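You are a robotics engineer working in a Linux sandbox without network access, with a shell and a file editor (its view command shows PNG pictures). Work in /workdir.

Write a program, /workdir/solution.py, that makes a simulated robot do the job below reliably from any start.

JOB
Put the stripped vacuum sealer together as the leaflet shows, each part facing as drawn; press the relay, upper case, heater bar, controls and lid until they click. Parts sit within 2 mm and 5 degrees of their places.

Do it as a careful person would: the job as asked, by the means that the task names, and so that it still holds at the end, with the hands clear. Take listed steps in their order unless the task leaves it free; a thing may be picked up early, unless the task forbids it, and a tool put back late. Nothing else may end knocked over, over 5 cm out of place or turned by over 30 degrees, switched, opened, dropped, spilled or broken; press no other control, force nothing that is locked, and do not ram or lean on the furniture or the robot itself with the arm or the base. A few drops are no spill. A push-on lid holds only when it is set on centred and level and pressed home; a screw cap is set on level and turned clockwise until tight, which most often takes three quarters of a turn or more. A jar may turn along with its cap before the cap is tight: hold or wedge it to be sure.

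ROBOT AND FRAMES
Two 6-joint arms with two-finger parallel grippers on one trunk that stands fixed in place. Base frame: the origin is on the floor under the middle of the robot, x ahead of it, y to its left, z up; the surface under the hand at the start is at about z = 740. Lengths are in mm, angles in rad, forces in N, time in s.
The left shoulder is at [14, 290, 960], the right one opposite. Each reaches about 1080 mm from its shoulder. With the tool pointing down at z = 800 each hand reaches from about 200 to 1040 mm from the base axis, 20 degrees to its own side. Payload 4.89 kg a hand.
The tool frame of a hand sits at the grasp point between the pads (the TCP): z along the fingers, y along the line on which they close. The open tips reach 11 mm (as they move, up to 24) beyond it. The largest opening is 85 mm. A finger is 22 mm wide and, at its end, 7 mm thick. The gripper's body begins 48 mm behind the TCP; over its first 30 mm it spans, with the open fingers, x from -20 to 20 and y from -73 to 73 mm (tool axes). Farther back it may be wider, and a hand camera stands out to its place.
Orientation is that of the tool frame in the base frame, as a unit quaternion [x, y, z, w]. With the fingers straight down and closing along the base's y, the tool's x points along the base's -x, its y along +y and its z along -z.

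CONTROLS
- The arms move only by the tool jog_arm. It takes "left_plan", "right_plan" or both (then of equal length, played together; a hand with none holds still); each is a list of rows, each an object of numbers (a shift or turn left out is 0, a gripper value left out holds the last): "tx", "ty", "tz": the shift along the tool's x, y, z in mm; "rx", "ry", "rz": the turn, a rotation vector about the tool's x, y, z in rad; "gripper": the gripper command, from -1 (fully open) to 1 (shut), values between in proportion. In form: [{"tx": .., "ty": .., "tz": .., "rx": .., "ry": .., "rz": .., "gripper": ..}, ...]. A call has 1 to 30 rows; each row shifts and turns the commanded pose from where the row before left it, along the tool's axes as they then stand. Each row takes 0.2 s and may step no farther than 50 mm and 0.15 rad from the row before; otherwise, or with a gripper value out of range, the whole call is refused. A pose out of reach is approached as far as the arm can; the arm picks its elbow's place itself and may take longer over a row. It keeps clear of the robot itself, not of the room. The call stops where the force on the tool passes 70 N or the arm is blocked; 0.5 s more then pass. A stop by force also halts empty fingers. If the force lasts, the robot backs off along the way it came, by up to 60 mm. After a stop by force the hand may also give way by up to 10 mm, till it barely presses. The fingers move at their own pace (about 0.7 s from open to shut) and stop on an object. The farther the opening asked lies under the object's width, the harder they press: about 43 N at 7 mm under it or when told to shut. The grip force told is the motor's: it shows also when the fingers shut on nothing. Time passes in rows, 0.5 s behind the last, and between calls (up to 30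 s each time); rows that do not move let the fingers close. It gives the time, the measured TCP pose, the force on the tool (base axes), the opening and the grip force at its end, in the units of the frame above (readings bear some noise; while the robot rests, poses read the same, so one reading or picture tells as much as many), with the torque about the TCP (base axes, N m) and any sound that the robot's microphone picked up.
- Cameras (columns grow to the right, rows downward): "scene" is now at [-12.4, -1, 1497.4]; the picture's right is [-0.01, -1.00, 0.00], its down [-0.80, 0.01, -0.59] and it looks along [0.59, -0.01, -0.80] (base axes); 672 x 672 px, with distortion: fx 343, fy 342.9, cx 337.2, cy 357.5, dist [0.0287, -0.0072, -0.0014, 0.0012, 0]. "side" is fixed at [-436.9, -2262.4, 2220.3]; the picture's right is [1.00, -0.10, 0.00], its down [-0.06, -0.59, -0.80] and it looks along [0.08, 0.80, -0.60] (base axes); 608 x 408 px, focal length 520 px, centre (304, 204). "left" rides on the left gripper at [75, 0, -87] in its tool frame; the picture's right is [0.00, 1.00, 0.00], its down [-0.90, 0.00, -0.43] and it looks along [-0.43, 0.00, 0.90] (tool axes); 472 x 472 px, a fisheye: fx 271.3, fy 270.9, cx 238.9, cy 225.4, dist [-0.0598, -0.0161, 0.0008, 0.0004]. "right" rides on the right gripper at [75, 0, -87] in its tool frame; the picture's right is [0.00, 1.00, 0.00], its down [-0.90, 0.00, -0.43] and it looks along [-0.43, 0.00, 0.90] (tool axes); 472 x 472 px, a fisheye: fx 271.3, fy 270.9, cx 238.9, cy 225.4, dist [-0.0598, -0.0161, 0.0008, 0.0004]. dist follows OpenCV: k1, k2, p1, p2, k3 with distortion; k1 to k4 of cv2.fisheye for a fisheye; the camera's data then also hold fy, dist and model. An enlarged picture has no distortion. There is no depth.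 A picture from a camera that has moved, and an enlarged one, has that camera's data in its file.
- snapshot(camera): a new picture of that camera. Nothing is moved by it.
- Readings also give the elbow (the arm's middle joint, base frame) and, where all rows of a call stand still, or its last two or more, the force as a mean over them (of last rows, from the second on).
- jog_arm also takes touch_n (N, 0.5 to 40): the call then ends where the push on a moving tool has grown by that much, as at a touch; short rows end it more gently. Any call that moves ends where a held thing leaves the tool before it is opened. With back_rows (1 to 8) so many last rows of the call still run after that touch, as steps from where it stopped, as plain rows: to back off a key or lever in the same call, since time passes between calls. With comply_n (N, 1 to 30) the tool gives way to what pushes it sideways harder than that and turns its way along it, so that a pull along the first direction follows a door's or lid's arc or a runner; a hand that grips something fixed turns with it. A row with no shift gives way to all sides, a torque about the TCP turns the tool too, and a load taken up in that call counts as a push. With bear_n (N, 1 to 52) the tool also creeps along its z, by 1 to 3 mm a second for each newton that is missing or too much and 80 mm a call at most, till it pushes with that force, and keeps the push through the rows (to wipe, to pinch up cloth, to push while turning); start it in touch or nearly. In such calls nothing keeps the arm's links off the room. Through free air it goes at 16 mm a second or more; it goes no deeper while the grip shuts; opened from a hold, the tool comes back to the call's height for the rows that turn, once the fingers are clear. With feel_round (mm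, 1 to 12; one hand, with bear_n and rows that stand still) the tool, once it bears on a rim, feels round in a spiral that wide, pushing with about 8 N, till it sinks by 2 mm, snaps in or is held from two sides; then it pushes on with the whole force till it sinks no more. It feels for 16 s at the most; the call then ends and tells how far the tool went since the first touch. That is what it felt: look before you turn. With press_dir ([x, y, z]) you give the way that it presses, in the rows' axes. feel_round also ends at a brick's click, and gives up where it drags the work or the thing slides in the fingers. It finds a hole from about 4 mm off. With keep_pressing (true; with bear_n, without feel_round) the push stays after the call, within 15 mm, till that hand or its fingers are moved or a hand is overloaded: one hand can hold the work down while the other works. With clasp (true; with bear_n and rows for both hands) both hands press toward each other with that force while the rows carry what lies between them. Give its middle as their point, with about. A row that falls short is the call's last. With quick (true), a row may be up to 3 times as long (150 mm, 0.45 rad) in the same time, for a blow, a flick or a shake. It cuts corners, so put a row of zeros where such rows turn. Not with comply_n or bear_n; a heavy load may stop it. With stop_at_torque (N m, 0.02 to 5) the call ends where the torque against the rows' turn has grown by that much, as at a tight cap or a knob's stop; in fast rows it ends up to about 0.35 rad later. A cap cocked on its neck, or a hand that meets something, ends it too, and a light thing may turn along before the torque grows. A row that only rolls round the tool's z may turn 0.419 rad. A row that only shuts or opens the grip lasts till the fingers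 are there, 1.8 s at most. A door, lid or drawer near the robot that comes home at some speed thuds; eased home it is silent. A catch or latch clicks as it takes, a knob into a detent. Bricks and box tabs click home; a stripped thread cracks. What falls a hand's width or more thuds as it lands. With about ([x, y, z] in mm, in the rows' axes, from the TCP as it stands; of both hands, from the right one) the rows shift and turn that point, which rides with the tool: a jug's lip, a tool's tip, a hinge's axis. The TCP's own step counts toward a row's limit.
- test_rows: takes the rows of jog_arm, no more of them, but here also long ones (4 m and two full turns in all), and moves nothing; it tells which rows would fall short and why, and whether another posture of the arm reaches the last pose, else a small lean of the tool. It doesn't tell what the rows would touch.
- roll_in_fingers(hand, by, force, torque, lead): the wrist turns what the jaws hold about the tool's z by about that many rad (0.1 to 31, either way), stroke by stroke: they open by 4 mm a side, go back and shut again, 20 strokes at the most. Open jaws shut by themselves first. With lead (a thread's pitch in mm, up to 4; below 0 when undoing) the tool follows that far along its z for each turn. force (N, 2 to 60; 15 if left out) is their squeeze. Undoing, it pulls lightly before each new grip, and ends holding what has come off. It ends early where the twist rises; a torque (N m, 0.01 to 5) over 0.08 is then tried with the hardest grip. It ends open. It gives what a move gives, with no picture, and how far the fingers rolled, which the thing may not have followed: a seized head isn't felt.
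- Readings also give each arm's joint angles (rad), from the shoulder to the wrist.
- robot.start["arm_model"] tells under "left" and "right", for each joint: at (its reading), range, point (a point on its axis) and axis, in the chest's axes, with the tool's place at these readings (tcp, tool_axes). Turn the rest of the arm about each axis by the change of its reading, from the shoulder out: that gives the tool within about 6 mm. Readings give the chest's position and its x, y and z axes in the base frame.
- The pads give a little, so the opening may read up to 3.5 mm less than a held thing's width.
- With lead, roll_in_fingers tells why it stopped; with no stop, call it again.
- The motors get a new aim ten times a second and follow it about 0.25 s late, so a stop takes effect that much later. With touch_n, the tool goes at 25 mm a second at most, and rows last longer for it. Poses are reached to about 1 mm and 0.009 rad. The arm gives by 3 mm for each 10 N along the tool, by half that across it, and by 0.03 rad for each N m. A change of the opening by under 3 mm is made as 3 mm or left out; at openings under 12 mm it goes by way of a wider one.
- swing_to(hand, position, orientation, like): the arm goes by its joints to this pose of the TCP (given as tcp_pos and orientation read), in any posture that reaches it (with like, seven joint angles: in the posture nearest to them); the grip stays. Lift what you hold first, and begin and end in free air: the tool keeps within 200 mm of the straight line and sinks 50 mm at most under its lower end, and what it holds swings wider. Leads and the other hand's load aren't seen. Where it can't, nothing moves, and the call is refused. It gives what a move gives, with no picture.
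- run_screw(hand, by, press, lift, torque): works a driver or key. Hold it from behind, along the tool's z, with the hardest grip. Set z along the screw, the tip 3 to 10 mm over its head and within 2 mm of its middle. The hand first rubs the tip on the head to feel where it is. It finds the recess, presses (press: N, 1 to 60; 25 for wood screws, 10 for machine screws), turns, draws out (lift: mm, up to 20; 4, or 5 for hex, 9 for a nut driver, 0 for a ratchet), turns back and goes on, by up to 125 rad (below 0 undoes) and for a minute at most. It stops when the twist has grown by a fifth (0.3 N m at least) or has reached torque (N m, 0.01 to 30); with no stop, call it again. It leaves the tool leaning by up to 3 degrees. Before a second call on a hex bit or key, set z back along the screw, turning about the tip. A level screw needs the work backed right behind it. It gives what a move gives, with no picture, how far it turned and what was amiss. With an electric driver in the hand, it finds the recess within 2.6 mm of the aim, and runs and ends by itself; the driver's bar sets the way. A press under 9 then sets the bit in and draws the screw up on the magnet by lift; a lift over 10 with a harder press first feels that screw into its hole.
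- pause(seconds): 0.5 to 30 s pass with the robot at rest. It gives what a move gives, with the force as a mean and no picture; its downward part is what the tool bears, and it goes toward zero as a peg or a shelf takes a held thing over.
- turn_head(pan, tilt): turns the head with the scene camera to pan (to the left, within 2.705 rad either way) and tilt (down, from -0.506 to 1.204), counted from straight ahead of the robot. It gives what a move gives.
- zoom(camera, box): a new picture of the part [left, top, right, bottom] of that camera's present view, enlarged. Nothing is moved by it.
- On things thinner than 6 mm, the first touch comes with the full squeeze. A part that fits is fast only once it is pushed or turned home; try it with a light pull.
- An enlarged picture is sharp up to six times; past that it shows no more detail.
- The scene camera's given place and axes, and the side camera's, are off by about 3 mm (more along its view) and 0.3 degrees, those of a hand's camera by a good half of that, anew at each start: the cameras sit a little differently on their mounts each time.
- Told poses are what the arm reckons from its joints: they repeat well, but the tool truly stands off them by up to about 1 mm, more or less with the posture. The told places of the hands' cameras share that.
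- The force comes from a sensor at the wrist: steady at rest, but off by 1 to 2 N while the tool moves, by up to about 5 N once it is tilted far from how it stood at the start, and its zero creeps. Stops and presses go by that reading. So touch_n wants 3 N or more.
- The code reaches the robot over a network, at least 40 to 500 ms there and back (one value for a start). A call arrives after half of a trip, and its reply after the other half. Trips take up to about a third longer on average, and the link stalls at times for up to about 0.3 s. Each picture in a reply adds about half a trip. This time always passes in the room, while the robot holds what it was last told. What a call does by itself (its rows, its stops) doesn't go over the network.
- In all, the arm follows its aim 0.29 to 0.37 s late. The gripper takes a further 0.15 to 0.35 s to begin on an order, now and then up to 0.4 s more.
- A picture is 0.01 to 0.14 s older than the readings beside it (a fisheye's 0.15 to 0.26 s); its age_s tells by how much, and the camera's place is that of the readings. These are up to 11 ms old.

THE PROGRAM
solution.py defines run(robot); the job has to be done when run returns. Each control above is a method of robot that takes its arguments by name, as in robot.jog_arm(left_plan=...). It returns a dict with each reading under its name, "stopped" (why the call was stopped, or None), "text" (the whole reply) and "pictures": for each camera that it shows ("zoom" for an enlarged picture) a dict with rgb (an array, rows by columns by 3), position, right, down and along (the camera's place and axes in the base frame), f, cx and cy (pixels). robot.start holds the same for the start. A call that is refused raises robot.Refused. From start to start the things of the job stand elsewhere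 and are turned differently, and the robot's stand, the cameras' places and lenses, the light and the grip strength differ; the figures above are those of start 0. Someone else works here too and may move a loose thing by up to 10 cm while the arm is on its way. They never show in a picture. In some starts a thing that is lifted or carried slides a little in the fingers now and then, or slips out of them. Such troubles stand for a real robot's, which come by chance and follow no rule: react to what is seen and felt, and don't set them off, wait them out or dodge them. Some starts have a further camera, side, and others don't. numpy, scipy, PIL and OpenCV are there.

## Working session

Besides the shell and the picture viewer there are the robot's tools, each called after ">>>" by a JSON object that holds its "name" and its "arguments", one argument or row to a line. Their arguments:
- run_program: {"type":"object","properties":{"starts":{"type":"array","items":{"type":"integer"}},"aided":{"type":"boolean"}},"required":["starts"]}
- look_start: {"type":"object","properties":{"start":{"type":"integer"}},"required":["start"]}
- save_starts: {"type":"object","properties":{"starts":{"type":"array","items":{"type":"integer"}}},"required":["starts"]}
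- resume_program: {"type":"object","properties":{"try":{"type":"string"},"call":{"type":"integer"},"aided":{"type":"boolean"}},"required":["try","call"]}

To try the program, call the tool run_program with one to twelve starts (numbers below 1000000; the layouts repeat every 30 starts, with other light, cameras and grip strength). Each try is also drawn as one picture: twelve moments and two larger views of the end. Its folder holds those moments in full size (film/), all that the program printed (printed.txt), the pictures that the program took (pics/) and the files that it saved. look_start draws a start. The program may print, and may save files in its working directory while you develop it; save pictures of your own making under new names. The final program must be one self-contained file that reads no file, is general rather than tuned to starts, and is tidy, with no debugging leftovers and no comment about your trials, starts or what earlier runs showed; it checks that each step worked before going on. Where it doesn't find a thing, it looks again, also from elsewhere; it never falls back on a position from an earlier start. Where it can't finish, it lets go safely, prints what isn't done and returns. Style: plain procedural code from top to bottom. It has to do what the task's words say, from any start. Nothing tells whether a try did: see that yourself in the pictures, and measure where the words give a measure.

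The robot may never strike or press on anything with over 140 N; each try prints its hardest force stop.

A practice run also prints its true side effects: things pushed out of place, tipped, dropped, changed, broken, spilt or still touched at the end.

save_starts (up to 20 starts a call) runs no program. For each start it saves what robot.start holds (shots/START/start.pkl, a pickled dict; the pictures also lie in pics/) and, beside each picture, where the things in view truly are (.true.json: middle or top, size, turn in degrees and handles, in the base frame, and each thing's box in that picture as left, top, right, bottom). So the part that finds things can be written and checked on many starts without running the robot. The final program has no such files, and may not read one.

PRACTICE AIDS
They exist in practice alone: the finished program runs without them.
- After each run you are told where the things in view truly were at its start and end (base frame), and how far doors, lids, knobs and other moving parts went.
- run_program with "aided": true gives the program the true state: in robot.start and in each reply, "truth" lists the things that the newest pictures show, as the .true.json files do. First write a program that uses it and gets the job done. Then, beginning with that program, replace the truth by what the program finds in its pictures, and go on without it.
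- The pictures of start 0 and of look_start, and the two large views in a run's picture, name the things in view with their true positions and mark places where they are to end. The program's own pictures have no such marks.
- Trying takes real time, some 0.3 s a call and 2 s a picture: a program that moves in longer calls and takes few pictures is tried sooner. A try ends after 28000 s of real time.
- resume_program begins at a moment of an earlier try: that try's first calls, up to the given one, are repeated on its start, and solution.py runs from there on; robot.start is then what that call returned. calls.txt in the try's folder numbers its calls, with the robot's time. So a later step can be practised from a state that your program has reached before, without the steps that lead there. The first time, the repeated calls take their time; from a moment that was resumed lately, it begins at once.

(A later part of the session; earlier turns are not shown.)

```bash
cd /workdir; cat src/g_seat.py; cat dev/hook.py; cat dev/build.sh; cat dev/sv.py
```

```text
# ---------------------------------------------------------------- fitting parts
# A seat: the part, where its foot is at home in the lower case's frame, how far it goes in, and whether it clicks.

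SEATS = [dict(kind=kind, place=place, depth=depth, clicks=clicks) for kind, place, depth, clicks in [
    ('valve', (90, 40, 6), 6, False), ('pump', (0, 40, 6), 6, False), ('transformer', (-94, 40, 6), 6, False),
    ('pipe', (60, 40, 33), 8, False),
    ('filter', (100, -25, 6), 6, False), ('relay', (48, -25, 6), 6, True), ('board', (-52, -25, 11), 8, False),
    ('upper case', (0, 0, 20), 8, True),
    ('tray', (0, -21, 34), 8, False), ('heater', (0, -55, 34), 8, True),
    ('gasket', (0, -21, 38), 10, False),
    ('knob', (-97, 42, 62), 10, True), ('catch', (-129, -30, 34), 8, True), ('catch', (129, -30, 34), 8, True),
    ('blue key', (102, 42, 57), 5, True), ('orange key', (67, 42, 57), 5, True), ('green key', (32, 42, 57), 5, True),
    ('display', (-30, 42, 56.5), 5.5, True),
    ('lid', (0, -30.4, 35.6), 6.4, True),
]]
BLUNT = {'tray': 3, 'gasket': 1.2}  # how far short of the recess's end their own end is dipped in
COVERS = ('upper case', 'lid')
TOPS = {'pump': [(30, 0, 35)], 'upper case': [(0, -2, DECK)], 'tray': [(-82, 0, 14), (82, 0, 14)],
        'gasket': [(-90, 0, 12), (90, 0, 12)]}
PRESS = 34
LOOKOUTS = np.array([(x, y, 0) for x in (200, -80) for y in (-300, 250)])  # from the middle of the case


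def build(job):
    """The shape of the sealer as far as it is put together."""
    pieces = SHAPES['lower case']
    for seat in sorted(job['done'], key=SEATS.index):
        if seat['kind'] == 'upper case':
            pieces = [block(0, 0, 280, 132, 0, 20, 'dark')]
        pieces = pieces + [moved(piece, seat['place']) for piece in SHAPES[seat['kind']]]
    job['built'] = dict(shape(pieces), symmetry=1)


def sight_case(job):
    """Look at the case from near by, which also shows how far off the head's camera is. Gives the hand and its view."""
    case = job['case']
    seen = middle_of(job, case)
    hand = overlook(job, seen, heading(case['pose'][:3, 1]))
    view = locate(job, hand, case, 28)
    off = (seen - middle_of(job, case))[:2]
    if not job['case_sighted'] and np.linalg.norm(job['slant'] + off) < 28:
        job['slant'] = job['slant'] + off
        for thing in placed_things(job, case):
            thing['pose'] = pose((*-off, 0)) @ thing['pose']
    job['case_sighted'] = True
    return hand, view


def new_thing(kind):
    return dict(kind=kind, pose=None, first=[], last=None, strayed=False, fell=False, handled=False)


def all_in_place(job):
    """See whether the parts that lie loose in their seats are still there; those that are not count as lost."""
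    hand, view = sight_case(job)
    others, gone = [fingers(job, hand), (job['built'], job['case']['pose'])], []
    usual = refit_case(job, [view], others[:1], 1)
    for seat in job['done']:
        model, home = MODELS[seat['kind']], homes(job, seat)[-1]
        if (not seat['clicks'] and len(edges_in(view, model, home, others)[0]) > 20
                and fit([view], model, home, 3 * (0.5,) + 3 * (0.005,), (0.6, 0.4), others)[1] < 0.5 * usual):
            gone.append(seat)
            job['loose'].append(dict(new_thing(seat['kind']), last=home[:3, 3], fell=True, handled=True))
    job.update(done=[seat for seat in job['done'] if seat not in gone], disturbed=False)
    build(job)
    return not gone


def refit_case(job, views, others, reach):
    """Draw the case's pose onto the views; gives the share of its edges that they bear out."""
    frame, merit = refine(views, job['built'], job['case']['pose'], (reach, reach, 0, 0, 0, reach ** 2 / 600), others)
    job['case']['pose'] = flat(*frame[:2, 3], TABLE, heading(frame[:3, 0]))
    return merit


def refit_load(job, views):
    """See whether the held part has slid in the fingers; the freer a slide is, the better it has to fit."""
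    load = job['load']
    tool, pitch = here(job, load['hand']), 5 / load['model']['size'].max()
    fits = [refine(views, load['model'], gripped(job), (x, 0.3, z, 0.002, turn, 0.003), [fingers(job, load['hand'])],
                   tool[:3, :3]) for x, z, turn in ((0.3, 0.3, 0.002), (0.3, 8, pitch), (6, 8, pitch))]
    best = np.argmax(np.array([merit for _, merit in fits]) - (0, 0.12, 0.22))
    if fits[best][1] < 0.35 and not load['thing']['strayed']:
        load['thing']['strayed'] = True
        raise Hitch(f'the {load["thing"]["kind"]} has slid in the fingers')
    if best:
        load['held'] = inverse(tool) @ fits[best][0]


def seated_tool(job, seat):
    """The tool pose that puts the held part at home, turned the way that suits the arm."""
    load, now = job['load'], aimed(job, job['load']['hand'])
    return min((home @ inverse(load['held']) for home in homes(job, seat)), key=lambda tool: unease(
        job, load['hand'], tool) + 1.5 * np.linalg.norm(spin_of(tool @ inverse(now))))


def still_to_go(job, seat):
    """How far the held part is above its seat."""
    return gripped(job)[2, 3] - TABLE - seat['place'][2]


def line_up(job, seat):
    """Look at the part and its seat together, and bring the one straight over the other."""
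    load = job['load']
    hand, model = load['hand'], load['model']
    views = study(job, hand, model, raised(gripped(job), -seat['depth'] / 2), 14)
    refit_load(job, views)
    if seat['kind'] != 'upper case':
        refit_case(job, views, [fingers(job, hand), (model, gripped(job))], 1.8)
    tool, foot = raised(seated_tool(job, seat), still_to_go(job, seat)), load['held'][:3, 3]
    for _ in range(3):
        trim(job, hand, tool, foot)
        if np.abs(carry(tool - here(job, hand), foot)[:2]).max() < 0.6:
            break


def bring_over(job, seat):
    """Carry the held part over the case, make sure that the case is there, and lower the part to near its seat."""
    load = job['load']
    hand, model = load['hand'], load['model']
    aside = -110 * job['case']['pose'][:3, 1] * (seat['kind'] == 'upper case')
    tool = seated_tool(job, seat)
    travel(job, hand, flight(job, hand, pose(aside) @ tool, [tool]), settle=True)
    view = look(job, hand, carry(job['case']['pose'], [seat['place']]), 110)
    if refit_case(job, [view], [fingers(job, hand), (model, gripped(job))], 4) < 0.35:
        lose(job, job['case'], 'is not where it was seen')
    tool = seated_tool(job, seat)
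    if aside.any():
        travel(job, hand, [raised(tool, still_to_go(job, seat))])
    travel(job, hand, [raised(tool, seat['depth'] + 5)], pace=3, settle=True, touch_n=6)


def sink(job, seat, force):
    shift(job, job['load']['hand'], -UP * (still_to_go(job, seat) + 6 + force / 2), pace=1, touch_n=force)
    return still_to_go(job, seat)


def tuck_in(job, seat):
    """For a long part without lead-in: dip one end into the recess, feel for its sides, slide to its end and lower
    the rest. If the recess's end does not push back, feel more widely."""
    load = job['load']
    hand, tool, foot, dip = load['hand'], seated_tool(job, seat), load['held'][:3, 3], 0.05
    rise, short = dip * load['model']['size'][0] / 2, -BLUNT[seat['kind']]
    for sweep in (1.6, 2.6, 3.2):
        steps = [(short, 0, 7 + rise, dip), *((short, aside, 1 + rise, dip) for aside in (0, sweep, -sweep, 0)),
                 (2.6, 0, 1 + rise, dip), (2.6, 0, rise / 2, dip / 2), (2.2, 0, 0.5, 0)]
        frames = [tool @ nudge(np.eye(4), foot, np.array([x, y, -up, 0, -pitch, 0])) for x, y, up, pitch in steps]
        if move(job, hand, frames, pace=0.6, touch_n=15) or job['read'][hand + '_contact_force'] @ tool[:3, 0] < -1:
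            return


def insert(job, seat):
    """Lower the held part into its seat, press it home and let go."""
    hand, clicks = job['load']['hand'], job['clicks']
    bring_over(job, seat)
    for attempt in range(4):
        line_up(job, seat)
        if seat['kind'] in BLUNT:
            tuck_in(job, seat)
        left = sink(job, seat, 10)
        if left > seat['depth'] - 2 and attempt:
            jog(job, hand, [{}] * 3, bear_n=12, feel_round=3)
            left = still_to_go(job, seat)
        if left < seat['depth'] - 1 and job['clicks'] == clicks and (seat['clicks'] or left > 0.8):
            left = sink(job, seat, PRESS if seat['clicks'] else 20)
        if left < (seat['depth'] - 2 if attempt else 2.9) or job['clicks'] > clicks:
            release(job, 3.5 if seat['kind'] == 'lid' else 8)
            shift(job, hand, 25 * UP)
            return
        travel(job, hand, [raised(aimed(job, hand), seat['depth'] + 5 - left)], pace=4, settle=True)
    raise Hitch(f'the {seat["kind"]} did not go into its seat')


def press(job, hand, seat, top):
    """Push on a point of a part in its seat with the shut fingertips; gives how far it stands proud."""
    point = carry(job['case']['pose'], np.add(seat['place'], top))
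    tool = grasp_pose(point, yaw_and_tilt(aimed(job, hand))[0], 0, 0)
    grip(job, hand, 0)
    travel(job, hand, [raised(tool, 20), raised(tool, 11)], settle=True)
    move(job, hand, [raised(tool, -20 if seat['clicks'] else -8)], pace=1, touch_n=40 if seat['clicks'] else 8)
    proud = here(job, hand)[2, 3] - tool[2, 3]
    move(job, hand, [raised(tool, 20)])
    return proud


def prove(job, hand, thing, seat, clicks):
    """Make sure that a part is home: by its click, or by feeling its height if it makes none."""
    if job['clicks'] > clicks:
        return
    model = MODELS[seat['kind']]
    heights = [press(job, hand, seat, top) for top in TOPS.get(seat['kind'], [(0, 0, model['size'][2])])]
    level = max(np.abs(heights)) < 2
    if job['clicks'] > clicks or (level and not seat['clicks']):
        return
    thing['fell'] = True
    if min(heights) < -4:
        lose(job, thing, 'is not in its seat')
    home = min(homes(job, seat), key=lambda frame: np.linalg.norm(spin_of(frame @ inverse(thing['pose']))))
    thing['pose'] = raised(home, max(np.mean(heights), 0))
    thing.update(strayed=True, known=True)
    raise Hitch(f'the {thing["kind"]} is not home')


def search_again(job, thing):
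    """Search for a lost part: by turns with the head's camera, and with a hand's where the head's may not see it."""
    corners = box_corners(job['built'], job['case']['pose'])
    spots = [thing['last'], (corners[:, 0].max(), corners[:, 1].mean()), corners.mean(0), *(corners.mean(0) + LOOKOUTS)]
    while thing['pose'] is None and job['case']['pose'] is not None and job['searches'] < 2 * len(spots):
        number, by_hand = divmod(job['searches'], 2)
        job['searches'] += 1
        if not by_hand:
            survey(job, 'aside' if number % 2 else 'high', thing)
        elif spots[number] is not None:
            spot = np.r_[spots[number][:2], TABLE]
            hand = overlook(job, spot + 50 * UP, QUARTER)
            thing['pose'] = pose(spot) @ resting(MODELS[thing['kind']])
            believe(job, thing, glance(job, hand, thing, 150, True)[-1])
            map_clutter(job)


def recover(job, thing, seat):
    """After a hitch: get clear, find again what is lost, and put down what is held."""
    for hand in SIDE:
        if not job['parked'].get(hand):
            shift(job, hand, UP * max(TABLE + 150 - here(job, hand)[2, 3], 0))
    if job['load'] and finger_gap(job, job['load']['hand']) < job['load']['width'] - 1.5:
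        thing.update(last=gripped(job)[:3, 3], fell=True)
        job.update(load=None, shunned=[], refuted=[])
    for place in ('high', 'aside', 'high'):
        if job['case']['pose'] is None:
            survey(job, place)
    if job['case']['pose'] is None:
        return
    if job['load']:
        put_down(job, seat)
    elif thing['pose'] is None:
        thing['strayed'] = True
        search_again(job, thing)


def fit_part(job, seat):
    """Fetch, stand up and fit one part, starting afresh after each hitch; tells whether the job can go on."""
    thing = max((thing for thing in job['loose'] if thing['kind'] == seat['kind']),
                key=lambda thing: thing['pose'] is not None)
    job.update(shunned=[], refuted=[], searches=0, grips=0, detour=40)
    hitched = False
    for _ in range(24):
        try:
            if hitched or thing['pose'] is None or job['case']['pose'] is None:
                hitched = False
                recover(job, thing, seat)
            if thing['pose'] is None or job['case']['pose'] is None:
                return False
            if not job['case_sighted']:
                sight_case(job)
            if seat['kind'] in COVERS and job['disturbed'] and not perched(job, thing) and not all_in_place(job):
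                return True
            plan = take(job, thing, seat)
            if plan['purpose'] != 'seat':
                put_down(job, seat, plan['purpose'] == 'turn')
                job['detour'] += 30 * (plan['purpose'] == 'fetch')
                continue
            clicks = job['clicks']
            insert(job, seat)
            prove(job, plan['hand'], thing, seat, clicks)
            job['loose'] = [other for other in job['loose'] if other is not thing]
            job['done'].append(seat)
            build(job)
            return True
        except (Hitch, job['robot'].Refused) as hitch:
            print(f'{hitch}; trying again')
            job['disturbed'] = hitched = True
    return False


def begin(job):
    """Get the arms out of the way, check the cameras and find the parts."""
    build(job)
    job['robot'].turn_head(pan=0, tilt=0.9)
    for hand in SIDE:
        park(job, hand, 'high')
        calibrate(job, hand)
    job['lens']['scene'] = job['robot'].snapshot(camera='scene')['pictures']['scene']
    survey(job)


def finish(job):
    """Put down what is still held and take the hands clear."""
    for _ in range(4):
        try:
            if job['load']:
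                put_down(job, to_do(job)[0])
            for hand in SIDE:
                park(job, hand, 'aside')
            return
        except (Hitch, job['robot'].Refused) as hitch:
            print(f'{hitch}; trying again')


def to_do(job):
    return [seat for seat in SEATS if seat not in job['done']]


def run(robot):
    job = dict(robot=robot, read=dict(robot.start), mount={}, cast={}, lens={}, parked={}, clicks=0, load=None,
               slant=np.zeros(2), clutter=np.zeros((1, 1)), done=[], refuted=[], shunned=[], disturbed=False,
               case=new_thing('lower case'), case_sighted=False, loose=[new_thing(seat['kind']) for seat in SEATS])
    job['aim'] = {hand: here(job, hand)[:3, :3] for hand in SIDE}
    try:
        begin(job)
        for _ in range(len(SEATS) + 6):
            if not to_do(job) or not fit_part(job, to_do(job)[0]):
                break
    except Exception as trouble:
        print(f'Giving up: {trouble}')
    finish(job)
    missing = ', '.join(seat['kind'] for seat in to_do(job))
    print(f'Not fitted: {missing}' if missing else 'The sealer is put together.')


# ======== dev instrumentation
import warnings as _w; _w.simplefilter('ignore')
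import pickle as _pk, time as _tm, traceback as _tb, sys as _sys
np.set_printoptions(precision=2, suppress=True, linewidth=250)
_L = open('log.txt', 'w', buffering=1); _V = []; _J = {}; _T0 = _tm.time()
def _log(*a): print(*a, file=_L)
def _p(F):
    if F is None: return None
    return '[%.1f %.1f %.1f | %.1f %.1f %.1f]' % (*F[:3, 3], *np.degrees(Rotation.from_matrix(F[:3, :3]).as_euler('xyz')))
def _wrap(name, after=None, before=None):
    f = globals()[name]
    def g(*a, **k):
        if before: before(*a, **k)
        r = f(*a, **k)
        if after: after(r, *a, **k)
        return r
    globals()[name] = g
_N = [0]
class _Rob:
    def __init__(s, r): s._r = r; s.start = r.start; s.Refused = r.Refused
    def __getattr__(s, n):
        def g(*a, **k):
            _N[0] += 1
            r = getattr(s._r, n)(*a, **k)
            if r.get('truth'): _J['truth'] = r['truth']
            return r
        return g
def _ajog(r, job, hand, rows, **o):
    R = job['read']; F = here(job, hand); y, t = yaw_and_tilt(F)
    txt = [l for l in R['text'].split('\n') if not l.startswith(('left_', 'right_', 't:', 'chest', 'head', 'truth')) and l.strip() and 'joints allow' not in l]
    txt = ['TOUCH' + l[14:18] if 'changed by as much' in l else l for l in txt]
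    _log('   #%d t%.0f %s n%d %s -> %s y%.1f t%.1f F%s w%.1f/%.0f %s' % (_N[0], R['t'], hand[0], len(rows), o or '', F[:3, 3].round(1), np.degrees(y), np.degrees(t), R[hand + '_contact_force'], R[hand + '_width'], R[hand + '_gripper_force'], ' | '.join(txt)[:600]))
_wrap('jog', _ajog)
def _who():
    f = _sys._getframe(3)
    return f.f_back.f_code.co_name if f.f_code.co_name in ('study', 'glance') else f.f_code.co_name
def _aview(v, *a, **k):
    v['id'] = len(_V); v['fits'] = []
    _V.append(dict(id=v['id'], tag=_who() + ':' + _J.get('kind', ''), jpg=cv2.imencode('.png' if v['rgb'].shape[0] < 500 else '.jpg', v['rgb'])[1], frame=v['frame'], f=v['f'], centre=v['centre'], fits=v['fits'], truth=_J.get('truth'), call=_N[0], done=len(_J['job']['done'])))
    if len(a) > 1 and a[1] in SIDE: _V[-1].update(tool=here(a[0], a[1]), width=finger_gap(a[0], a[1]), hand=a[1])
_wrap('look', _aview); _wrap('head_view', _aview)
def _afit(r, views, model, frame, *a):
    nm = ([k for k, m in MODELS.items() if m is model] + ['built' if 'symmetry' in model else 'gasket' if model['size'][0] > 199 else 'hand'])[0]
    f = _sys._getframe(2)
    while f.f_code.co_name in ('<genexpr>', 'g'): f = f.f_back
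    who = f.f_code.co_name
    for v in views: v['fits'].append((nm, frame, r[0], r[1], who))
    _log('     best v%d %s %s m%.2f d%s' % (views[0]['id'], who, nm, r[1], _p(pose(carry(r[0], model['middle']) - carry(frame, model['middle']), (r[0] @ inverse(frame))[:3, :3]))))
_wrap('refine', _afit)
def _asight(r, view, sheet, model, *a, **k):
    if _sys._getframe(2).f_code.co_name not in ('survey', 'stray_sightings'): _log('     sightings v%d' % view['id'], ['%.2f' % x for x, _ in r])
_wrap('sightings', _asight)
_wrap('stray_sightings', lambda r, job, view, sheet, thing, *a: _log('     sightings v%d' % view['id'], ['%.2f' % x for x, _ in r[:6]], r and _p(r[0][1]), [(t['centre'], t['yaw'], t['tilt']) for t in _J.get('truth', []) if thing['kind'] in t['name']]))
def _asurvey(r, job, *a):
    _log(' survey', a[:1], '; '.join('%s %s' % (t['kind'], None if t['pose'] is None else '%s' % middle_of(job, t)[:2].round()) for t in [job['case'], *job['loose']]))
    _V[-1].update(things=[(t['kind'], t['pose']) for t in placed_things(job)], clutter=job['clutter'])
_wrap('survey', _asurvey)
_wrap('build', None, lambda job: _J.update(job=job))
_wrap('calibrate', lambda r, job, hand: _log(' calibrate', hand, r, _p(job['mount'][hand]), job['cast'][hand]))
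_wrap('locate', lambda r, job, hand, thing, *a: _log('  located', thing['kind'], _p(thing['pose']), middle_of(job, thing)))
_wrap('best_plan', lambda r, *a: _log('  plan', *{k: (round(float(v), 1) if isinstance(v, float) else v) for k, v in r.items() if k != 'hold'}.values()))
_wrap('take', lambda r, job, *a: _log('  held', _p(job['load']['held']), 'vs plan', _p(job['load']['held'] @ r['hold'])))
_wrap('put_down', lambda r, job, seat, *a: _log('  put down'))
_wrap('still_to_go', lambda r, job, seat: _sys._getframe(2).f_code.co_name in ('insert', 'sink') and _J.get('stg') != _N[0] and (_J.update(stg=_N[0]) or _log('      to go %.1f' % r, 'off', (inverse(job['case']['pose']) @ gripped(job))[:2, 3] - seat['place'][:2])))
_wrap('triangulate', lambda r, job, hand, thing, first, sheet, frames: (_V[-1].update(expected=frames[0], found=[(0, r)], first=first['id'], case=job['case']['pose']), _log('  triangulated', _p(r), carry(r, MODELS[thing['kind']]['middle']))))
_wrap('all_in_place', lambda r, job: _log('  HITCH? all in place', r))
_wrap('make_room', lambda r, job, thing, *a: _log('  no push'))
_wrap('believe', lambda r, job, thing, *a: _log('  believe', _p(thing['pose'])))
_wrap('borne', lambda r, *a: _log('     borne %.1f' % r))
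_wrap('press', lambda r, *a: _log('  proud %.1f' % r))
_wrap('corner_cuts', lambda r, *a: r > 0 and _J.get('cut') != round(r, 2) and (_J.update(cut=round(r, 2)) or _log('     cuts %.2f' % r)))
def _bpart(job, seat):
    _J['kind'] = seat['kind']; _log('== %s (call %d, %.0f s real)' % (seat['kind'], _N[0], _tm.time() - _T0))
    _J.setdefault('states', {})[_N[0]] = _pk.dumps({k: v for k, v in job.items() if k not in ('robot', 'read', 'built')})
_wrap('fit_part', None, _bpart)
_hinit = Hitch.__init__
Hitch.__init__ = lambda s, m: (_log(' HITCH', m), _hinit(s, m))[1]
_run = run
def run(robot):
    try:
        _run(_Rob(robot))
    except Exception:
        _log(_tb.format_exc()); print(_tb.format_exc()[-400:])
    _log('end %.0f s real, %d calls, %d views' % (_tm.time() - _T0, _N[0], len(_V)))
    _pk.dump(dict(views=_V, states=_J.get('states')), open('log.pkl', 'wb'))
#!/bin/bash
cd /workdir; cat src/*.py > solution.py
if [ "$1" != final ]; then cat dev/hook.py >> solution.py; [ -n "$1" ] && echo "$1" >> solution.py; fi
python3 -m pyflakes solution.py 2>/dev/null | head; python3 -m py_compile solution.py
# re-run the first survey offline on logged starts
from v import *
import lib, re
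from multiprocessing import Pool
def one(d):
    V=pickle.load(open(d+'/log.pkl','rb'))['views']
    e=[e for e in V if 'things' in e]
    if not e or e[0]['done'] or e[0]['id']!=4: return None
    e=e[0]; view=view_of(e); got={}
    lib.head_view=lambda job:view; lib.park=lambda *a:None
    def asg(job,finds):
        got['f']=finds; assign(job,finds)
    lib.assign=asg
    job=dict(cast={},slant=np.zeros(2),done=[],load=None,case=new_thing('lower case'),loose=[new_thing(s['kind']) for s in SEATS])
    build(job); t=time.time(); survey(job); t=time.time()-t
    out=[];things=[job['case'],*job['loose']]
    for th in things:
        if th['pose'] is None: out.append(th['kind']+' NONE'); continue
        m=model_of(job,th)
        if not any(k==th['kind'] and alike(m,th['pose'],f,14) or k==th['kind'] and m['size'][0]<25 and np.linalg.norm(carry(f-th['pose'],m['middle']))<8 for k,f in e['things']): out.append('%s DIFF %s'%(th['kind'],middle_of(job,th).round()))
        own=[r for r,o,f in got['f'] if o is th and f is th['pose']][0]
        rival=[(r,carry(f,m['middle'])) for r,o,f in got['f'] if o is th and all(gaps(model_of(job,x),x['pose'],carry(f,m['middle']))>3 for x in things if x['pose'] is not None)]
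        r2=max([r for r,_ in rival],default=0)
        if own<0.33 or r2>0.7*own: out.append('%s %.2f/%.2f'%(th['kind'],own,r2))
    return d[-11:]+' %.0fs '%t+'; '.join(out)
if __name__=='__main__':
    ds=[d for d in sorted(glob.glob('/workdir/runs/0*')) if d[14:17]>='035' and os.path.exists(d+'/log.pkl')]
    with Pool(os.cpu_count()) as p:
        for r in p.imap(one,ds):
            if r: print(r,flush=True)
```

```bash
cd /workdir; bash dev/build.sh; tail -3 solution.py
```

```text
        _log(_tb.format_exc()); print(_tb.format_exc()[-400:])
    _log('end %.0f s real, %d calls, %d views' % (_tm.time() - _T0, _N[0], len(_V)))
    _pk.dump(dict(views=_V, states=_J.get('states')), open('log.pkl', 'wb'))
```

>>> {"name": "run_program", "arguments": {
  "starts": [47,68,41,42,43,44]
}}

```text
start 47: the program ran to its end; ended at 1238 s after 637 calls; force stops 0; side effects: none; picture: runs/046_start47/film.png
truly, at the start (base frame, mm): lower case middle [684.0, 60.0, 754.0], turned 26.0 degrees; transformer middle [745.0, -253.0, 759.0], turned -137.0 degrees; small pump middle [767.0, -134.0, 757.0], turned -62.0 degrees; air valve middle [1075.0, -205.0, 757.0], turned 80.0 degrees; air filter middle [617.0, -351.0, 750.0], turned -165.0 degrees; air pipe middle [612.0, -263.0, 748.0], turned -152.0 degrees; control board middle [978.0, -159.0, 748.0], turned -91.0 degrees; drip tray middle [862.0, 531.0, 747.0], turned -2.0 degrees; oblong gasket middle [791.0, 478.0, 746.0], turned 179.0 degrees; relay middle [656.0, -89.0, 747.0], turned -16.0 degrees; upper case middle [951.0, 103.0, 766.0], turned -92.0 degrees; heater bar middle [843.0, 414.0, 746.0], turned -170.0 degrees; lid catch middle [941.0, -67.0, 746.0], turned -179.0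 degrees; lid catch middle [869.0, -333.0, 746.0], turned -80.0 degrees; green key top middle [859.0, -169.0, 747.0], turned 122.0 degrees; orange key top middle [694.0, -319.0, 747.0], turned -76.0 degrees
truly, at the end (base frame, mm): lower case middle [684.0, 57.0, 754.0], turned 26.0 degrees; transformer middle [583.0, 53.0, 765.0], turned -154.0 degrees; small pump middle [667.0, 94.0, 763.0], turned 26.0 degrees; air valve middle [748.0, 133.0, 763.0], turned 26.0 degrees; air filter middle [785.0, 79.0, 756.0], turned -161.0 degrees; air pipe middle [721.0, 120.0, 781.0], turned -155.0 degrees; control board middle [648.0, 12.0, 759.0], turned -154.0 degrees; drip tray middle [692.0, 39.0, 781.0], turned 26.0 degrees; oblong gasket middle [692.0, 39.0, 784.0], turned -154.0 degrees; relay middle [738.0, 56.0, 756.0], turned -154.0 degrees; upper case middle [684.0, 57.0, 786.0], turned 26.0 degrees; heater bar middle [707.0, 8.0, 780.0], turned -154.0 degrees; lid catch middle [580.0, -26.0, 783.0], turned -154.0 degrees; lid catch middle [813.0, 86.0, 783.0], turned -154.0 degrees; green key top middle [694.0, 109.0, 804.0], turned -155.0 degrees; orange key top middle [726.0, 124.0, 804.0], turned 26.0 degrees
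The sealer is put together.

start 68: the program ran to its end; ended at 1147 s after 586 calls; force stops 0; side effects: none; picture: runs/046_start68/film.png
truly, at the start (base frame, mm): lower case middle [512.0, 51.0, 754.0], turned 31.0 degrees; transformer middle [630.0, -194.0, 759.0], turned 19.0 degrees; small pump middle [741.0, -320.0, 757.0], turned 16.0 degrees; air valve middle [736.0, -152.0, 757.0], turned -128.0 degrees; air filter middle [540.0, -113.0, 750.0], turned -178.0 degrees; air pipe middle [730.0, -221.0, 748.0], turned 95.0 degrees; control board middle [609.0, -300.0, 748.0], turned 180.0 degrees; drip tray middle [717.0, 391.0, 747.0], turned -3.0 degrees; oblong gasket middle [720.0, 504.0, 746.0], turned -177.0 degrees; relay middle [817.0, -351.0, 747.0], turned -28.0 degrees; upper case middle [793.0, 35.0, 766.0], turned -90.0 degrees; heater bar middle [759.0, 436.0, 746.0], turned -4.0 degrees; lid catch middle [905.0, -216.0, 746.0], turned 18.0 degrees; lid catch middle [966.0, -227.0, 746.0], turned -177.0 degrees; green key top middle [775.0, -166.0, 747.0], turned 113.0 degrees; orange key top middle [923.0, -289.0, 747.0], turned -6.0 degrees
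truly, at the end (base frame, mm): lower case middle [510.0, 49.0, 754.0], turned 31.0 degrees; transformer middle [410.0, 36.0, 765.0], turned 31.0 degrees; small pump middle [490.0, 84.0, 763.0], turned 31.0 degrees; air valve middle [567.0, 130.0, 763.0], turned -149.0 degrees; air filter middle [609.0, 80.0, 756.0], turned -175.0 degrees; air pipe middle [542.0, 115.0, 781.0], turned 31.0 degrees; control board middle [479.0, 1.0, 759.0], turned -149.0 degrees; drip tray middle [520.0, 31.0, 781.0], turned 31.0 degrees; oblong gasket middle [520.0, 32.0, 784.0], turned -149.0 degrees; relay middle [564.0, 53.0, 756.0], turned 31.0 degrees; upper case middle [510.0, 49.0, 786.0], turned 31.0 degrees; heater bar middle [538.0, 2.0, 780.0], turned 31.0 degrees; lid catch middle [415.0, -42.0, 783.0], turned -149.0 degrees; lid catch middle [636.0, 90.0, 783.0], turned -150.0 degrees; green key top middle [516.0, 102.0, 804.0], turned -150.0 degrees; orange key top middle [546.0, 120.0, 804.0], turned 30.0 degrees
the upper case lies elsewhere; trying again
The sealer is put together.

start 41: the program ran to its end; ended at 1039 s after 590 calls; force stops 0; side effects: none; picture: runs/046_start41/film.png
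truly, at the start (base frame, mm): lower case middle [582.0, -3.0, 754.0], turned -99.0 degrees; transformer middle [709.0, -279.0, 759.0], turned -88.0 degrees; small pump middle [436.0, -300.0, 757.0], turned 102.0 degrees; air valve middle [640.0, -310.0, 757.0], turned -12.0 degrees; air filter middle [694.0, -342.0, 750.0], turned 28.0 degrees; air pipe middle [825.0, -207.0, 748.0], turned 147.0 degrees; control board middle [914.0, -275.0, 748.0], turned 80.0 degrees; drip tray middle [778.0, 483.0, 747.0], turned -4.0 degrees; oblong gasket middle [692.0, 294.0, 746.0], turned -8.0 degrees; relay middle [544.0, -432.0, 747.0], turned -70.0 degrees; upper case middle [796.0, -12.0, 766.0], turned -89.0 degrees; heater bar middle [528.0, 389.0, 746.0], turned -160.0 degrees; lid catch middle [814.0, -311.0, 746.0], turned -155.0 degrees; lid catch middle [585.0, -195.0, 746.0], turned 73.0 degrees; green key top middle [639.0, -227.0, 747.0], turned 130.0 degrees; orange key top middle [495.0, -252.0, 747.0], turned 79.0 degrees
truly, at the end (base frame, mm): lower case middle [582.0, -2.0, 754.0], turned -99.0 degrees; transformer middle [636.0, 83.0, 765.0], turned -100.0 degrees; small pump middle [621.0, -8.0, 763.0], turned -99.0 degrees; air valve middle [607.0, -97.0, 763.0], turned 80.0 degrees; air filter middle [542.0, -97.0, 756.0], turned 28.0 degrees; air pipe middle [611.0, -67.0, 781.0], turned 81.0 degrees; control board middle [566.0, 53.0, 759.0], turned 81.0 degrees; drip tray middle [562.0, 1.0, 781.0], turned -99.0 degrees; oblong gasket middle [561.0, 1.0, 784.0], turned -99.0 degrees; relay middle [549.0, -46.0, 756.0], turned 81.0 degrees; upper case middle [582.0, -2.0, 786.0], turned -99.0 degrees; heater bar middle [527.0, 6.0, 780.0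], turned -99.0 degrees; lid catch middle [532.0, -125.0, 783.0], turned 81.0 degrees; lid catch middle [573.0, 130.0, 783.0], turned 80.0 degrees; green key top middle [618.0, -41.0, 804.0], turned 81.0 degrees; orange key top middle [613.0, -75.0, 804.0], turned 80.0 degrees
the board was not between the fingers; trying again
the board is not where it was seen; trying again
The sealer is put together.

start 42: the program ran to its end; ended at 1926 s after 828 calls; force stops 0; side effects: none; picture: runs/046_start42/film.png
truly, at the start (base frame, mm): lower case middle [626.0, 131.0, 754.0], turned -90.0 degrees; transformer middle [679.0, -227.0, 759.0], turned 156.0 degrees; small pump middle [679.0, -295.0, 757.0], turned 172.0 degrees; air valve middle [552.0, -78.0, 757.0], turned -175.0 degrees; air filter middle [840.0, -74.0, 750.0], turned 73.0 degrees; air pipe middle [776.0, -87.0, 748.0], turned -119.0 degrees; control board middle [805.0, -171.0, 748.0], turned -174.0 degrees; drip tray middle [577.0, 484.0, 747.0], turned 19.0 degrees; oblong gasket middle [796.0, 547.0, 746.0], turned 1.0 degrees; relay middle [522.0, -170.0, 747.0], turned -107.0 degrees; upper case middle [786.0, 150.0, 766.0], turned -86.0 degrees; heater bar middle [822.0, 409.0, 746.0], turned 5.0 degrees; lid catch middle [843.0, -245.0, 746.0], turned 136.0 degrees; lid catch middle [707.0, -171.0, 746.0], turned 124.0 degrees; green key top middle [667.0, -32.0, 747.0], turned -3.0 degrees; orange key top middle [532.0, -228.0, 747.0], turned 45.0 degrees
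truly, at the end (base frame, mm): lower case middle [625.0, 132.0, 754.0], turned -90.0 degrees; transformer middle [665.0, 225.0, 765.0], turned -89.0 degrees; small pump middle [665.0, 132.0, 763.0], turned -90.0 degrees; air valve middle [665.0, 42.0, 763.0], turned -90.0 degrees; air filter middle [600.0, 32.0, 756.0], turned 79.0 degrees; air pipe middle [665.0, 72.0, 781.0], turned -90.0 degrees; control board middle [601.0, 184.0, 759.0], turned -90.0 degrees; drip tray middle [605.0, 132.0, 781.0], turned -90.0 degrees; oblong gasket middle [604.0, 132.0, 784.0], turned -90.0 degrees; relay middle [600.0, 84.0, 756.0], turned -90.0 degrees; upper case middle [625.0, 132.0, 786.0], turned -90.0 degrees; heater bar middle [570.0, 132.0, 780.0], turned -90.0 degrees; lid catch middle [616.0, -119.0, 746.0], turned -163.0 degrees; lid catch middle [707.0, -171.0, 746.0], turned 124.0 degrees; green key top middle [667.0, -32.0, 747.0], turned -3.0 degrees; orange key top middle [532.0, -228.0, 747.0], turned 45.0 degrees
the pump needed more room; trying again
the left hand was stopped on its way; trying again
the knob is not in its seat; trying again
the knob was not between the fingers; trying again
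the left hand was stopped on its way; trying again
the knob needed more room; trying again
the knob lies elsewhere; trying again
the knob was not between the fingers; trying again
the knob lies elsewhere; trying again
the knob was not between the fingers; trying again
the knob could not be taken up; trying again
the knob lies elsewhere; trying again
the left hand was stopped on its way; trying again
the knob was not between the fingers; trying again
the knob needed more room; trying again
the knob was not between the fingers; trying again
the knob was not gripped as planned; trying again
the knob was not gripped as planned; trying again
the knob needed more room; trying again
the knob was not gripped as planned; trying again
the knob was not gripped as planned; trying again
the knob could not be taken up; trying again
the knob lies elsewhere; trying again
the knob lies elsewhere; trying again
the knob was not between the fingers; trying again
Not fitted: knob, catch, catch, blue key, orange key, green key, display, lid

start 43: the program ran to its end; ended at 1257 s after 584 calls; force stops 0; side effects: none; picture: runs/046_start43/film.png
truly, at the start (base frame, mm): lower case middle [612.0, 37.0, 754.0], turned -171.0 degrees; transformer middle [612.0, -337.0, 759.0], turned 0.0 degrees; small pump middle [544.0, -156.0, 757.0], turned 120.0 degrees; air valve middle [709.0, -160.0, 757.0], turned -98.0 degrees; air filter middle [731.0, -307.0, 750.0], turned -123.0 degrees; air pipe middle [649.0, -178.0, 748.0], turned 94.0 degrees; control board middle [798.0, -240.0, 748.0], turned 9.0 degrees; drip tray middle [617.0, 439.0, 747.0], turned 9.0 degrees; oblong gasket middle [698.0, 316.0, 746.0], turned 1.0 degrees; relay middle [869.0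, -372.0, 747.0], turned 120.0 degrees; upper case middle [843.0, -15.0, 766.0], turned -90.0 degrees; heater bar middle [706.0, 386.0, 746.0], turned 6.0 degrees; lid catch middle [585.0, -265.0, 746.0], turned 140.0 degrees; lid catch middle [762.0, -413.0, 746.0], turned -168.0 degrees; green key top middle [630.0, -251.0, 747.0], turned 24.0 degrees; orange key top middle [613.0, -190.0, 747.0], turned -31.0 degrees
truly, at the end (base frame, mm): lower case middle [610.0, 37.0, 754.0], turned -170.0 degrees; transformer middle [709.0, 14.0, 765.0], turned 10.0 degrees; small pump middle [617.0, -2.0, 763.0], turned -170.0 degrees; air valve middle [528.0, -17.0, 763.0], turned -170.0 degrees; air filter middle [507.0, 46.0, 756.0], turned -118.0 degrees; air pipe middle [558.0, -12.0, 781.0], turned 10.0 degrees; control board middle [657.0, 71.0, 759.0], turned 9.0 degrees; drip tray middle [606.0, 58.0, 781.0], turned 10.0 degrees; oblong gasket middle [606.0, 58.0, 784.0], turned 10.0 degrees; relay middle [558.0, 54.0, 756.0], turned 10.0 degrees; upper case middle [610.0, 37.0, 786.0], turned -170.0 degrees; heater bar middle [601.0, 91.0, 780.0], turned 10.0 degrees; lid catch middle [478.0, 45.0, 783.0], turned 9.0 degrees; lid catch middle [732.0, 88.0, 783.0], turned -171.0 degrees; green key top middle [585.0, -10.0, 804.0], turned 10.0 degrees; orange key top middle [551.0, -16.0, 804.0], turned 10.0 degrees
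The sealer is put together.

start 44: the program ran to its end; ended at 1281 s after 675 calls; force stops 0; side effects: none; picture: runs/046_start44/film.png
truly, at the start (base frame, mm): lower case middle [466.0, 22.0, 754.0], turned 144.0 degrees; transformer middle [618.0, -259.0, 759.0], turned -149.0 degrees; small pump middle [659.0, -164.0, 757.0], turned -98.0 degrees; air valve middle [860.0, -226.0, 757.0], turned -106.0 degrees; air filter middle [541.0, -218.0, 750.0], turned -144.0 degrees; air pipe middle [620.0, -326.0, 748.0], turned -12.0 degrees; control board middle [782.0, -185.0, 748.0], turned -95.0 degrees; drip tray middle [545.0, 548.0, 747.0], turned -159.0 degrees; oblong gasket middle [650.0, 333.0, 746.0], turned 2.0 degrees; relay middle [748.0, -301.0, 747.0], turned 139.0 degrees; upper case middle [733.0, 46.0, 766.0], turned -92.0 degrees; heater bar middle [774.0, 430.0, 746.0], turned 162.0 degrees; lid catch middle [453.0, -168.0, 746.0], turned 129.0 degrees; lid catch middle [521.0, -164.0, 746.0], turned -15.0 degrees; green key top middle [483.0, -326.0, 747.0], turned 92.0 degrees; orange key top middle [604.0, -193.0, 747.0], turned 52.0 degrees
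truly, at the end (base frame, mm): lower case middle [466.0, 23.0, 754.0], turned 144.0 degrees; transformer middle [517.0, -64.0, 765.0], turned 144.0 degrees; small pump middle [443.0, -9.0, 763.0], turned 144.0 degrees; air valve middle [371.0, 44.0, 763.0], turned -36.0 degrees; air filter middle [400.0, 103.0, 756.0], turned -140.0 degrees; air pipe middle [395.0, 27.0, 781.0], turned -37.0 degrees; control board middle [523.0, 13.0, 759.0], turned -36.0 degrees; drip tray middle [478.0, 40.0, 781.0], turned 143.0 degrees; oblong gasket middle [478.0, 40.0, 784.0], turned -36.0 degrees; relay middle [442.0, 72.0, 756.0], turned -36.0 degrees; upper case middle [466.0, 23.0, 786.0], turned 144.0 degrees; heater bar middle [499.0, 68.0, 780.0], turned 144.0 degrees; lid catch middle [588.0, -29.0, 783.0], turned 144.0 degrees; lid catch middle [380.0, 124.0, 783.0], turned 144.0 degrees; green key top middle [415.0, 8.0, 804.0], turned 144.0 degrees; orange key top middle [387.0, 29.0, 804.0], turned 143.0 degrees
the left hand was stopped on its way; trying again
the right hand was stopped on its way; trying again
The sealer is put together.
```

```bash
cd /workdir/runs/046_start42; grep -n "^==" log.txt; grep -n "survey" log.txt | head -3 | cut -c1-700; awk '/^== knob/{f=1} f' log.txt | head -90 | cut -c1-230
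```

```text
8:== valve (call 20, 317 s real)
48:== pump (call 51, 361 s real)
114:== transformer (call 100, 420 s real)
144:== pipe (call 122, 442 s real)
174:== filter (call 144, 466 s real)
209:== relay (call 170, 492 s real)
259:== board (call 206, 528 s real)
292:== upper case (call 232, 557 s real)
371:== tray (call 314, 1006 s real)
427:== heater (call 362, 1054 s real)
472:== gasket (call 394, 1092 s real)
512:== knob (call 427, 1129 s real)
7: survey () lower case [632. 131.]; valve [560. -79.]; pump [ 689. -297.]; transformer [ 688. -228.]; pipe [785. -87.]; filter [849. -73.]; relay [ 530. -171.]; board [ 814. -171.]; upper case [793. 151.]; tray [581. 484.]; heater [827. 411.]; gasket [806. 549.]; knob [ 907. -200.]; catch [ 716. -171.]; catch [ 854. -245.]; blue key [ 443. -241.]; orange key [ 540. -230.]; green key [674. -32.]; display [ 456. -111.]; lid [713. 349.]
322: survey ('high',) lower case [626. 133.]; upper case None; tray [575. 487.]; heater [821. 414.]; gasket [794. 552.]; knob [ 901. -197.]; catch [ 710. -167.]; catch [ 849. -242.]; blue key [ 437. -237.]; orange key [ 534. -226.]; green key [668. -28.]; display [ 450. -108.]; lid [707. 352.]
331: survey ('aside',) lower case [626. 133.]; upper case None; tray [575. 487.]; heater [821. 414.]; gasket [794. 552.]; knob [ 901. -197.]; catch [ 710. -167.]; catch [ 848. -241.]; blue key [ 437. -237.]; orange key [ 534. -226.]; green key [668. -28.]; display [ 450. -108.]; lid [707. 352.]
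== knob (call 427, 1129 s real)
  plan 32.5 right 24 38 seat
   #429 t975 l n26  -> [ 427.2  661.7 1031.3] y-0.6 t0.0 F[0.8, -0.5, 0.3] w70.5/0 
   #430 t977 l n3  -> [ 420.2  659.8 1029.3] y-0.7 t0.0 F[1.6, 0.6, 0.4] w70.5/0 
   #432 t983 r n23  -> [ 896.2 -268.   815. ] y-91.0 t-0.2 F[-0.2, -1.0, 0.0] w69.9/0 
   #433 t984 r n3  -> [ 897.9 -271.6  813.3] y-91.0 t-0.2 F[-0.3, -0.7, -0.6] w69.9/0 
     sightings v107 ['0.80']
     best v108 locate knob m0.61 d[-0.0 0.1 -0.0 | 0.0 -0.0 5.7]
  located knob [896.7 -200.3 740.0 | 0.0 -0.0 5.1] [ 896.7  -200.31  747.  ]
   #436 t986 r n3  -> [ 895.3 -276.   813.5] y-91.0 t-0.2 F[-0.2, -1.0, 0.1] w69.9/0 
     sightings v109 ['0.68']
     best v110 locate knob m0.60 d[-0.0 0.1 -0.0 | -0.0 -0.0 0.4]
  located knob [896.8 -200.1 740.0 | 0.0 -0.0 4.7] [ 896.8  -200.13  747.  ]
  plan 32.4 right 24 38 seat
   #440 t992 r n17  -> [ 896.2 -200.4  810.6] y5.3 t-0.5 F[-0.4, -0.3, -0.5] w38.0/0 
   #441 t996 r n13 {'touch_n': 8} -> [ 897.4 -200.4  768.4] y5.3 t-0.5 F[0.0, -0.8, -0.1] w38.0/0 
   #442 t998 r n1  -> [ 897.4 -200.4  768.4] y5.3 t-0.5 F[0.2, -0.8, 0.1] w23.5/31 
     best v111 close_on knob m0.57 d[0.0 0.1 0.0 | -0.0 -0.0 -0.3]
  held [0.8 0.1 28.4 | -180.0 0.5 0.3] vs plan [0.6 0.1 0.5 | 0.0 0.5 0.3]
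   #445 t1002 r n15  -> [663.8 227.8 849.4] y34.5 t-0.6 F[0.3, -1.1, 0.0] w23.5/32 
   #446 t1004 r n3  -> [667.8 229.8 852.4] y34.5 t-0.6 F[0.0, -1.0, -0.4] w23.5/32 
     best v112 refit_case built m0.64 d[0.6 0.0 0.0 | 0.0 0.0 -0.0]
   #448 t1006 r n5 {'touch_n': 6} -> [668.1 229.7 845.6] y34.5 t-0.6 F[-0.4, -1.0, 0.0] w23.5/32 
     best v113 refit_load knob m0.58 d[0.5 0.2 0.5 | -0.1 0.0 0.0]
     best v113 refit_load knob m0.56 d[-0.0 -0.1 1.3 | -1.3 1.7 0.1]
     best v113 refit_load knob m0.58 d[-1.1 -0.8 2.8 | -1.1 1.5 0.0]
     best v113 refit_case built m0.42 d[0.3 -1.6 0.0 | 0.0 -0.0 -0.2]
   #450 t1008 r n1  -> [669.1 228.  845.8] y34.0 t-0.3 F[-1.0, -0.7, -0.2] w23.5/32 
      to go 15.4 off [ 0.05 -0.06]
   #451 t1012 r n27 {'touch_n': 10} -> [669.  227.8 839.3] y34.0 t-0.3 F[-0.2, -0.9, 1.5] w23.5/31 TOUCH 14 
      to go 8.9 off [ 0.25 -0.16]
   #453 t1020 r n33 {'touch_n': 34} -> [670.  228.6 827.1] y34.0 t-0.5 F[-3.2, -6.0, 36.4] w23.5/30 
      to go -3.3 off [-0.58  0.94]
   #454 t1022 r n1  -> [670.4 228.5 827.2] y34.0 t-0.5 F[0.1, -1.1, 0.3] w31.9/0 
   #455 t1023 r n1  -> [669.3 228.4 830.7] y34.0 t-0.5 F[-0.6, -0.7, 0.1] w31.9/0 
   #456 t1025 r n1  -> [670.7 227.7 831.8] y34.0 t-0.1 F[2.1, -3.8, 0.9] w26.4/38 
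   #457 t1027 r n4  -> [667.3 227.9 850.4] y34.0 t-0.1 F[-0.1, -1.1, 0.4] w26.1/38 
   #459 t1034 r n31 {'touch_n': 40} -> [668.9 227.6 829.1] y33.8 t-0.5 F[1.7, -5.3, 17.8] w23.5/37 
   #460 t1036 r n1  -> [666.5 228.8 849.8] y34.0 t-0.1 F[-0.1, -1.1, -0.5] w23.5/38 
  proud -10.9
 HITCH the knob is not in its seat
   #461 t1037 r n1  -> [666.3 228.6 889.4] y34.0 t-0.1 F[-0.5, -0.8, -0.3] w23.5/38 
   #463 t1040 l n12  -> [ 466.5  329.  1220. ] y-0.7 t-0.1 F[0.4, 0.4, 0.7] w70.5/0 
   #464 t1042 l n3  -> [ 469.4  330.2 1220. ] y-0.7 t-0.1 F[0.3, -0.5, 0.7] w70.5/0 
   #466 t1048 r n20  -> [ 474.2 -331.6 1221.6] y0.3 t-0.2 F[-0.5, -0.5, 0.1] w69.9/0 
   #467 t1049 r n3  -> [ 470.4 -329.6 1220.2] y0.3 t-0.2 F[-0.1, -0.7, -0.2] w69.9/0 
     sightings v114 ['0.22', '0.20', '0.19', '0.19', '0.18', '0.17'] [590.7 271.2 792.5 | 101.8 19.6 1.4] []
  believe None
 survey ('high',) lower case [626. 131.]; knob None; catch [ 710. -168.]; catch [ 849. -242.]; blue key [ 437. -237.]; orange key [ 534. -226.]; green key [668. -28.]; display [ 450. -108.]; lid [707. 352.]
   #477 t1076 r n13  -> [ 424.3 -661.2 1030.1] y0.3 t-0.2 F[-0.6, -0.9, 0.3] w69.9/0 
   #478 t1078 r n3  -> [ 420.3 -660.2 1030.1] y0.3 t-0.2 F[-0.4, -1.1, 0.3] w69.9/0 
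   #480 t1082 l n17  -> [668.7 226.2 960.1] y-90.5 t-0.1 F[0.7, 0.5, 0.8] w70.5/0 
     sightings v115 ['0.14', '0.13', '0.12', '0.12', '0.11', '0.11'] [695.6 329.2 771.1 | 82.2 -21.2 -179.1] []
  believe None
   #483 t1102 l n21  -> [ 424.8  662.6 1029.5] y-0.6 t0.1 F[1.0, -0.2, 0.2] w70.5/0 
   #484 t1103 l n3  -> [ 419.8  660.6 1030.1] y-0.6 t0.1 F[1.3, -0.1, 0.8] w70.5/0 
     sightings v116 ['0.22', '0.21', '0.20', '0.19', '0.18', '0.17'] [590.4 271.1 792.7 | 102.0 19.5 1.3] []
  believe [590.2 271.3 791.4 | 90.0 0.0 -0.7]
 survey ('aside',) lower case [626. 131.]; knob [590. 264.]; catch [ 710. -167.]; catch [ 849. -242.]; blue key [ 437. -237.]; orange key [ 534. -226.]; green key [668. -28.]; display [ 450. -108.]; lid [707. 352.]
  plan 40.0 left 14.0 28.0 fetch
   #494 t1131 l n19  -> [662.  261.2 864.3] y-1.5 t-0.1 F[0.6, -0.2, 1.4] w70.5/0 
   #495 t1132 l n3  -> [666.8 264.  862.8] y-1.5 t-0.1 F[0.6, -0.1, 0.9] w70.5/0 
     sightings v117 ['0.27', '0.25', '0.18', '0.17', '0.16', '0.15'] [596.8 259.2 773.1 | 87.6 21.1 179.2] []
   #497 t1137 l n4  -> [668.4 309.4 873.2] y-1.5 t-0.1 F[0.5, -0.2, 0.9] w70.5/0 
     best v117 ranked knob m0.47 d[-1.8 2.8 -12.6 | 0.4 1.0 0.8]
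     best v117 ranked knob m0.49 d[0.6 -0.3 -0.6 | -2.3 -2.3 -0.5]
     best v117 ranked knob m0.49 d[0.5 -0.0 -10.5 | 2.2 -2.1 -0.1]
     best v117 ranked knob m0.49 d[1.2 1.0 -13.3 | -4.3 -1.0 0.1]
     best v117 ranked knob m0.34 d[-3.0 -1.2 8.1 | 4.1 -1.5 -1.6]
     best v117 ranked knob m0.37 d[1.5 1.2 -14.1 | 4.6 0.6 5.0]
     best v117 ranked knob m0.38 d[2.2 1.3 -15.3 | -4.6 3.2 -3.2]
     best v117 ranked knob m0.35 d[2.4 -2.0 -9.0 | -1.4 -0.3 2.2]
     best v117 ranked knob m0.44 d[0.6 -0.5 -17.6 | 2.3 0.1 -1.0]
     best v117 ranked knob m0.31 d[2.2 -0.4 15.5 | -1.5 -0.6 -0.3]
  triangulated [596.4 273.6 773.2 | 87.4 -19.8 1.5] [596.51 266.56 773.51]
  located knob [596.4 273.6 773.5 | 90.0 0.0 1.0] [596.51 266.56 773.51]
  plan 301.4 left 14.0 21.0 fetch
   #500 t1142 l n6  -> [595.7 267.3 844.2] y0.2 t0.0 F[1.1, 0.5, 1.4] w21.2/0 
   #501 t1146 l n12 {'touch_n': 8} -> [596.5 266.3 806.1] y0.2 t0.0 F[0.4, 0.1, 3.3] w21.2/0 
     borne -3.2
   #503 t1150 l n9 {'touch_n': 4} -> [596.5 266.3 806.1] y0.2 t0.0 F[1.2, 0.3, 1.9] w21.2/0 TOUCH 4 (
   #504 t1151 l n1  -> [596.4 266.3 806. ] y0.2 t0.0 F[0.7, 0.0, 0.9] w0.0/28 
   #505 t1153 l n1  -> [596.5 266.3 806.1] y0.2 t0.0 F[0.9, -0.1, 1.1] w20.9/0 
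 HITCH the knob was not between the fingers
   #506 t1154 l n2  -> [596.3 266.4 889.9] y0.2 t-0.1 F[1.3, 0.0, 0.9] w20.9/0 
   #508 t1159 l n17  -> [691.1 129.8 960.1] y-90.5 t0.2 F[0.7, 0.1, 0.7] w70.8/0 
     sightings v119 ['0.22', '0.21', '0.20', '0.19', '0.18', '0.17'] [596.9 255.4 786.0 | 85.7 23.6 -179.4] []
  believe [576.5 33.2 792.4 | 90.0 -0.0 13.0]
  plan 42.5 left 14.0 28.0 fetch
   #511 t1180 l n18  -> [651.5  45.1 863.4] y12.2 t0.3 F[0.8, 0.2, 1.5] w70.8/0 
```

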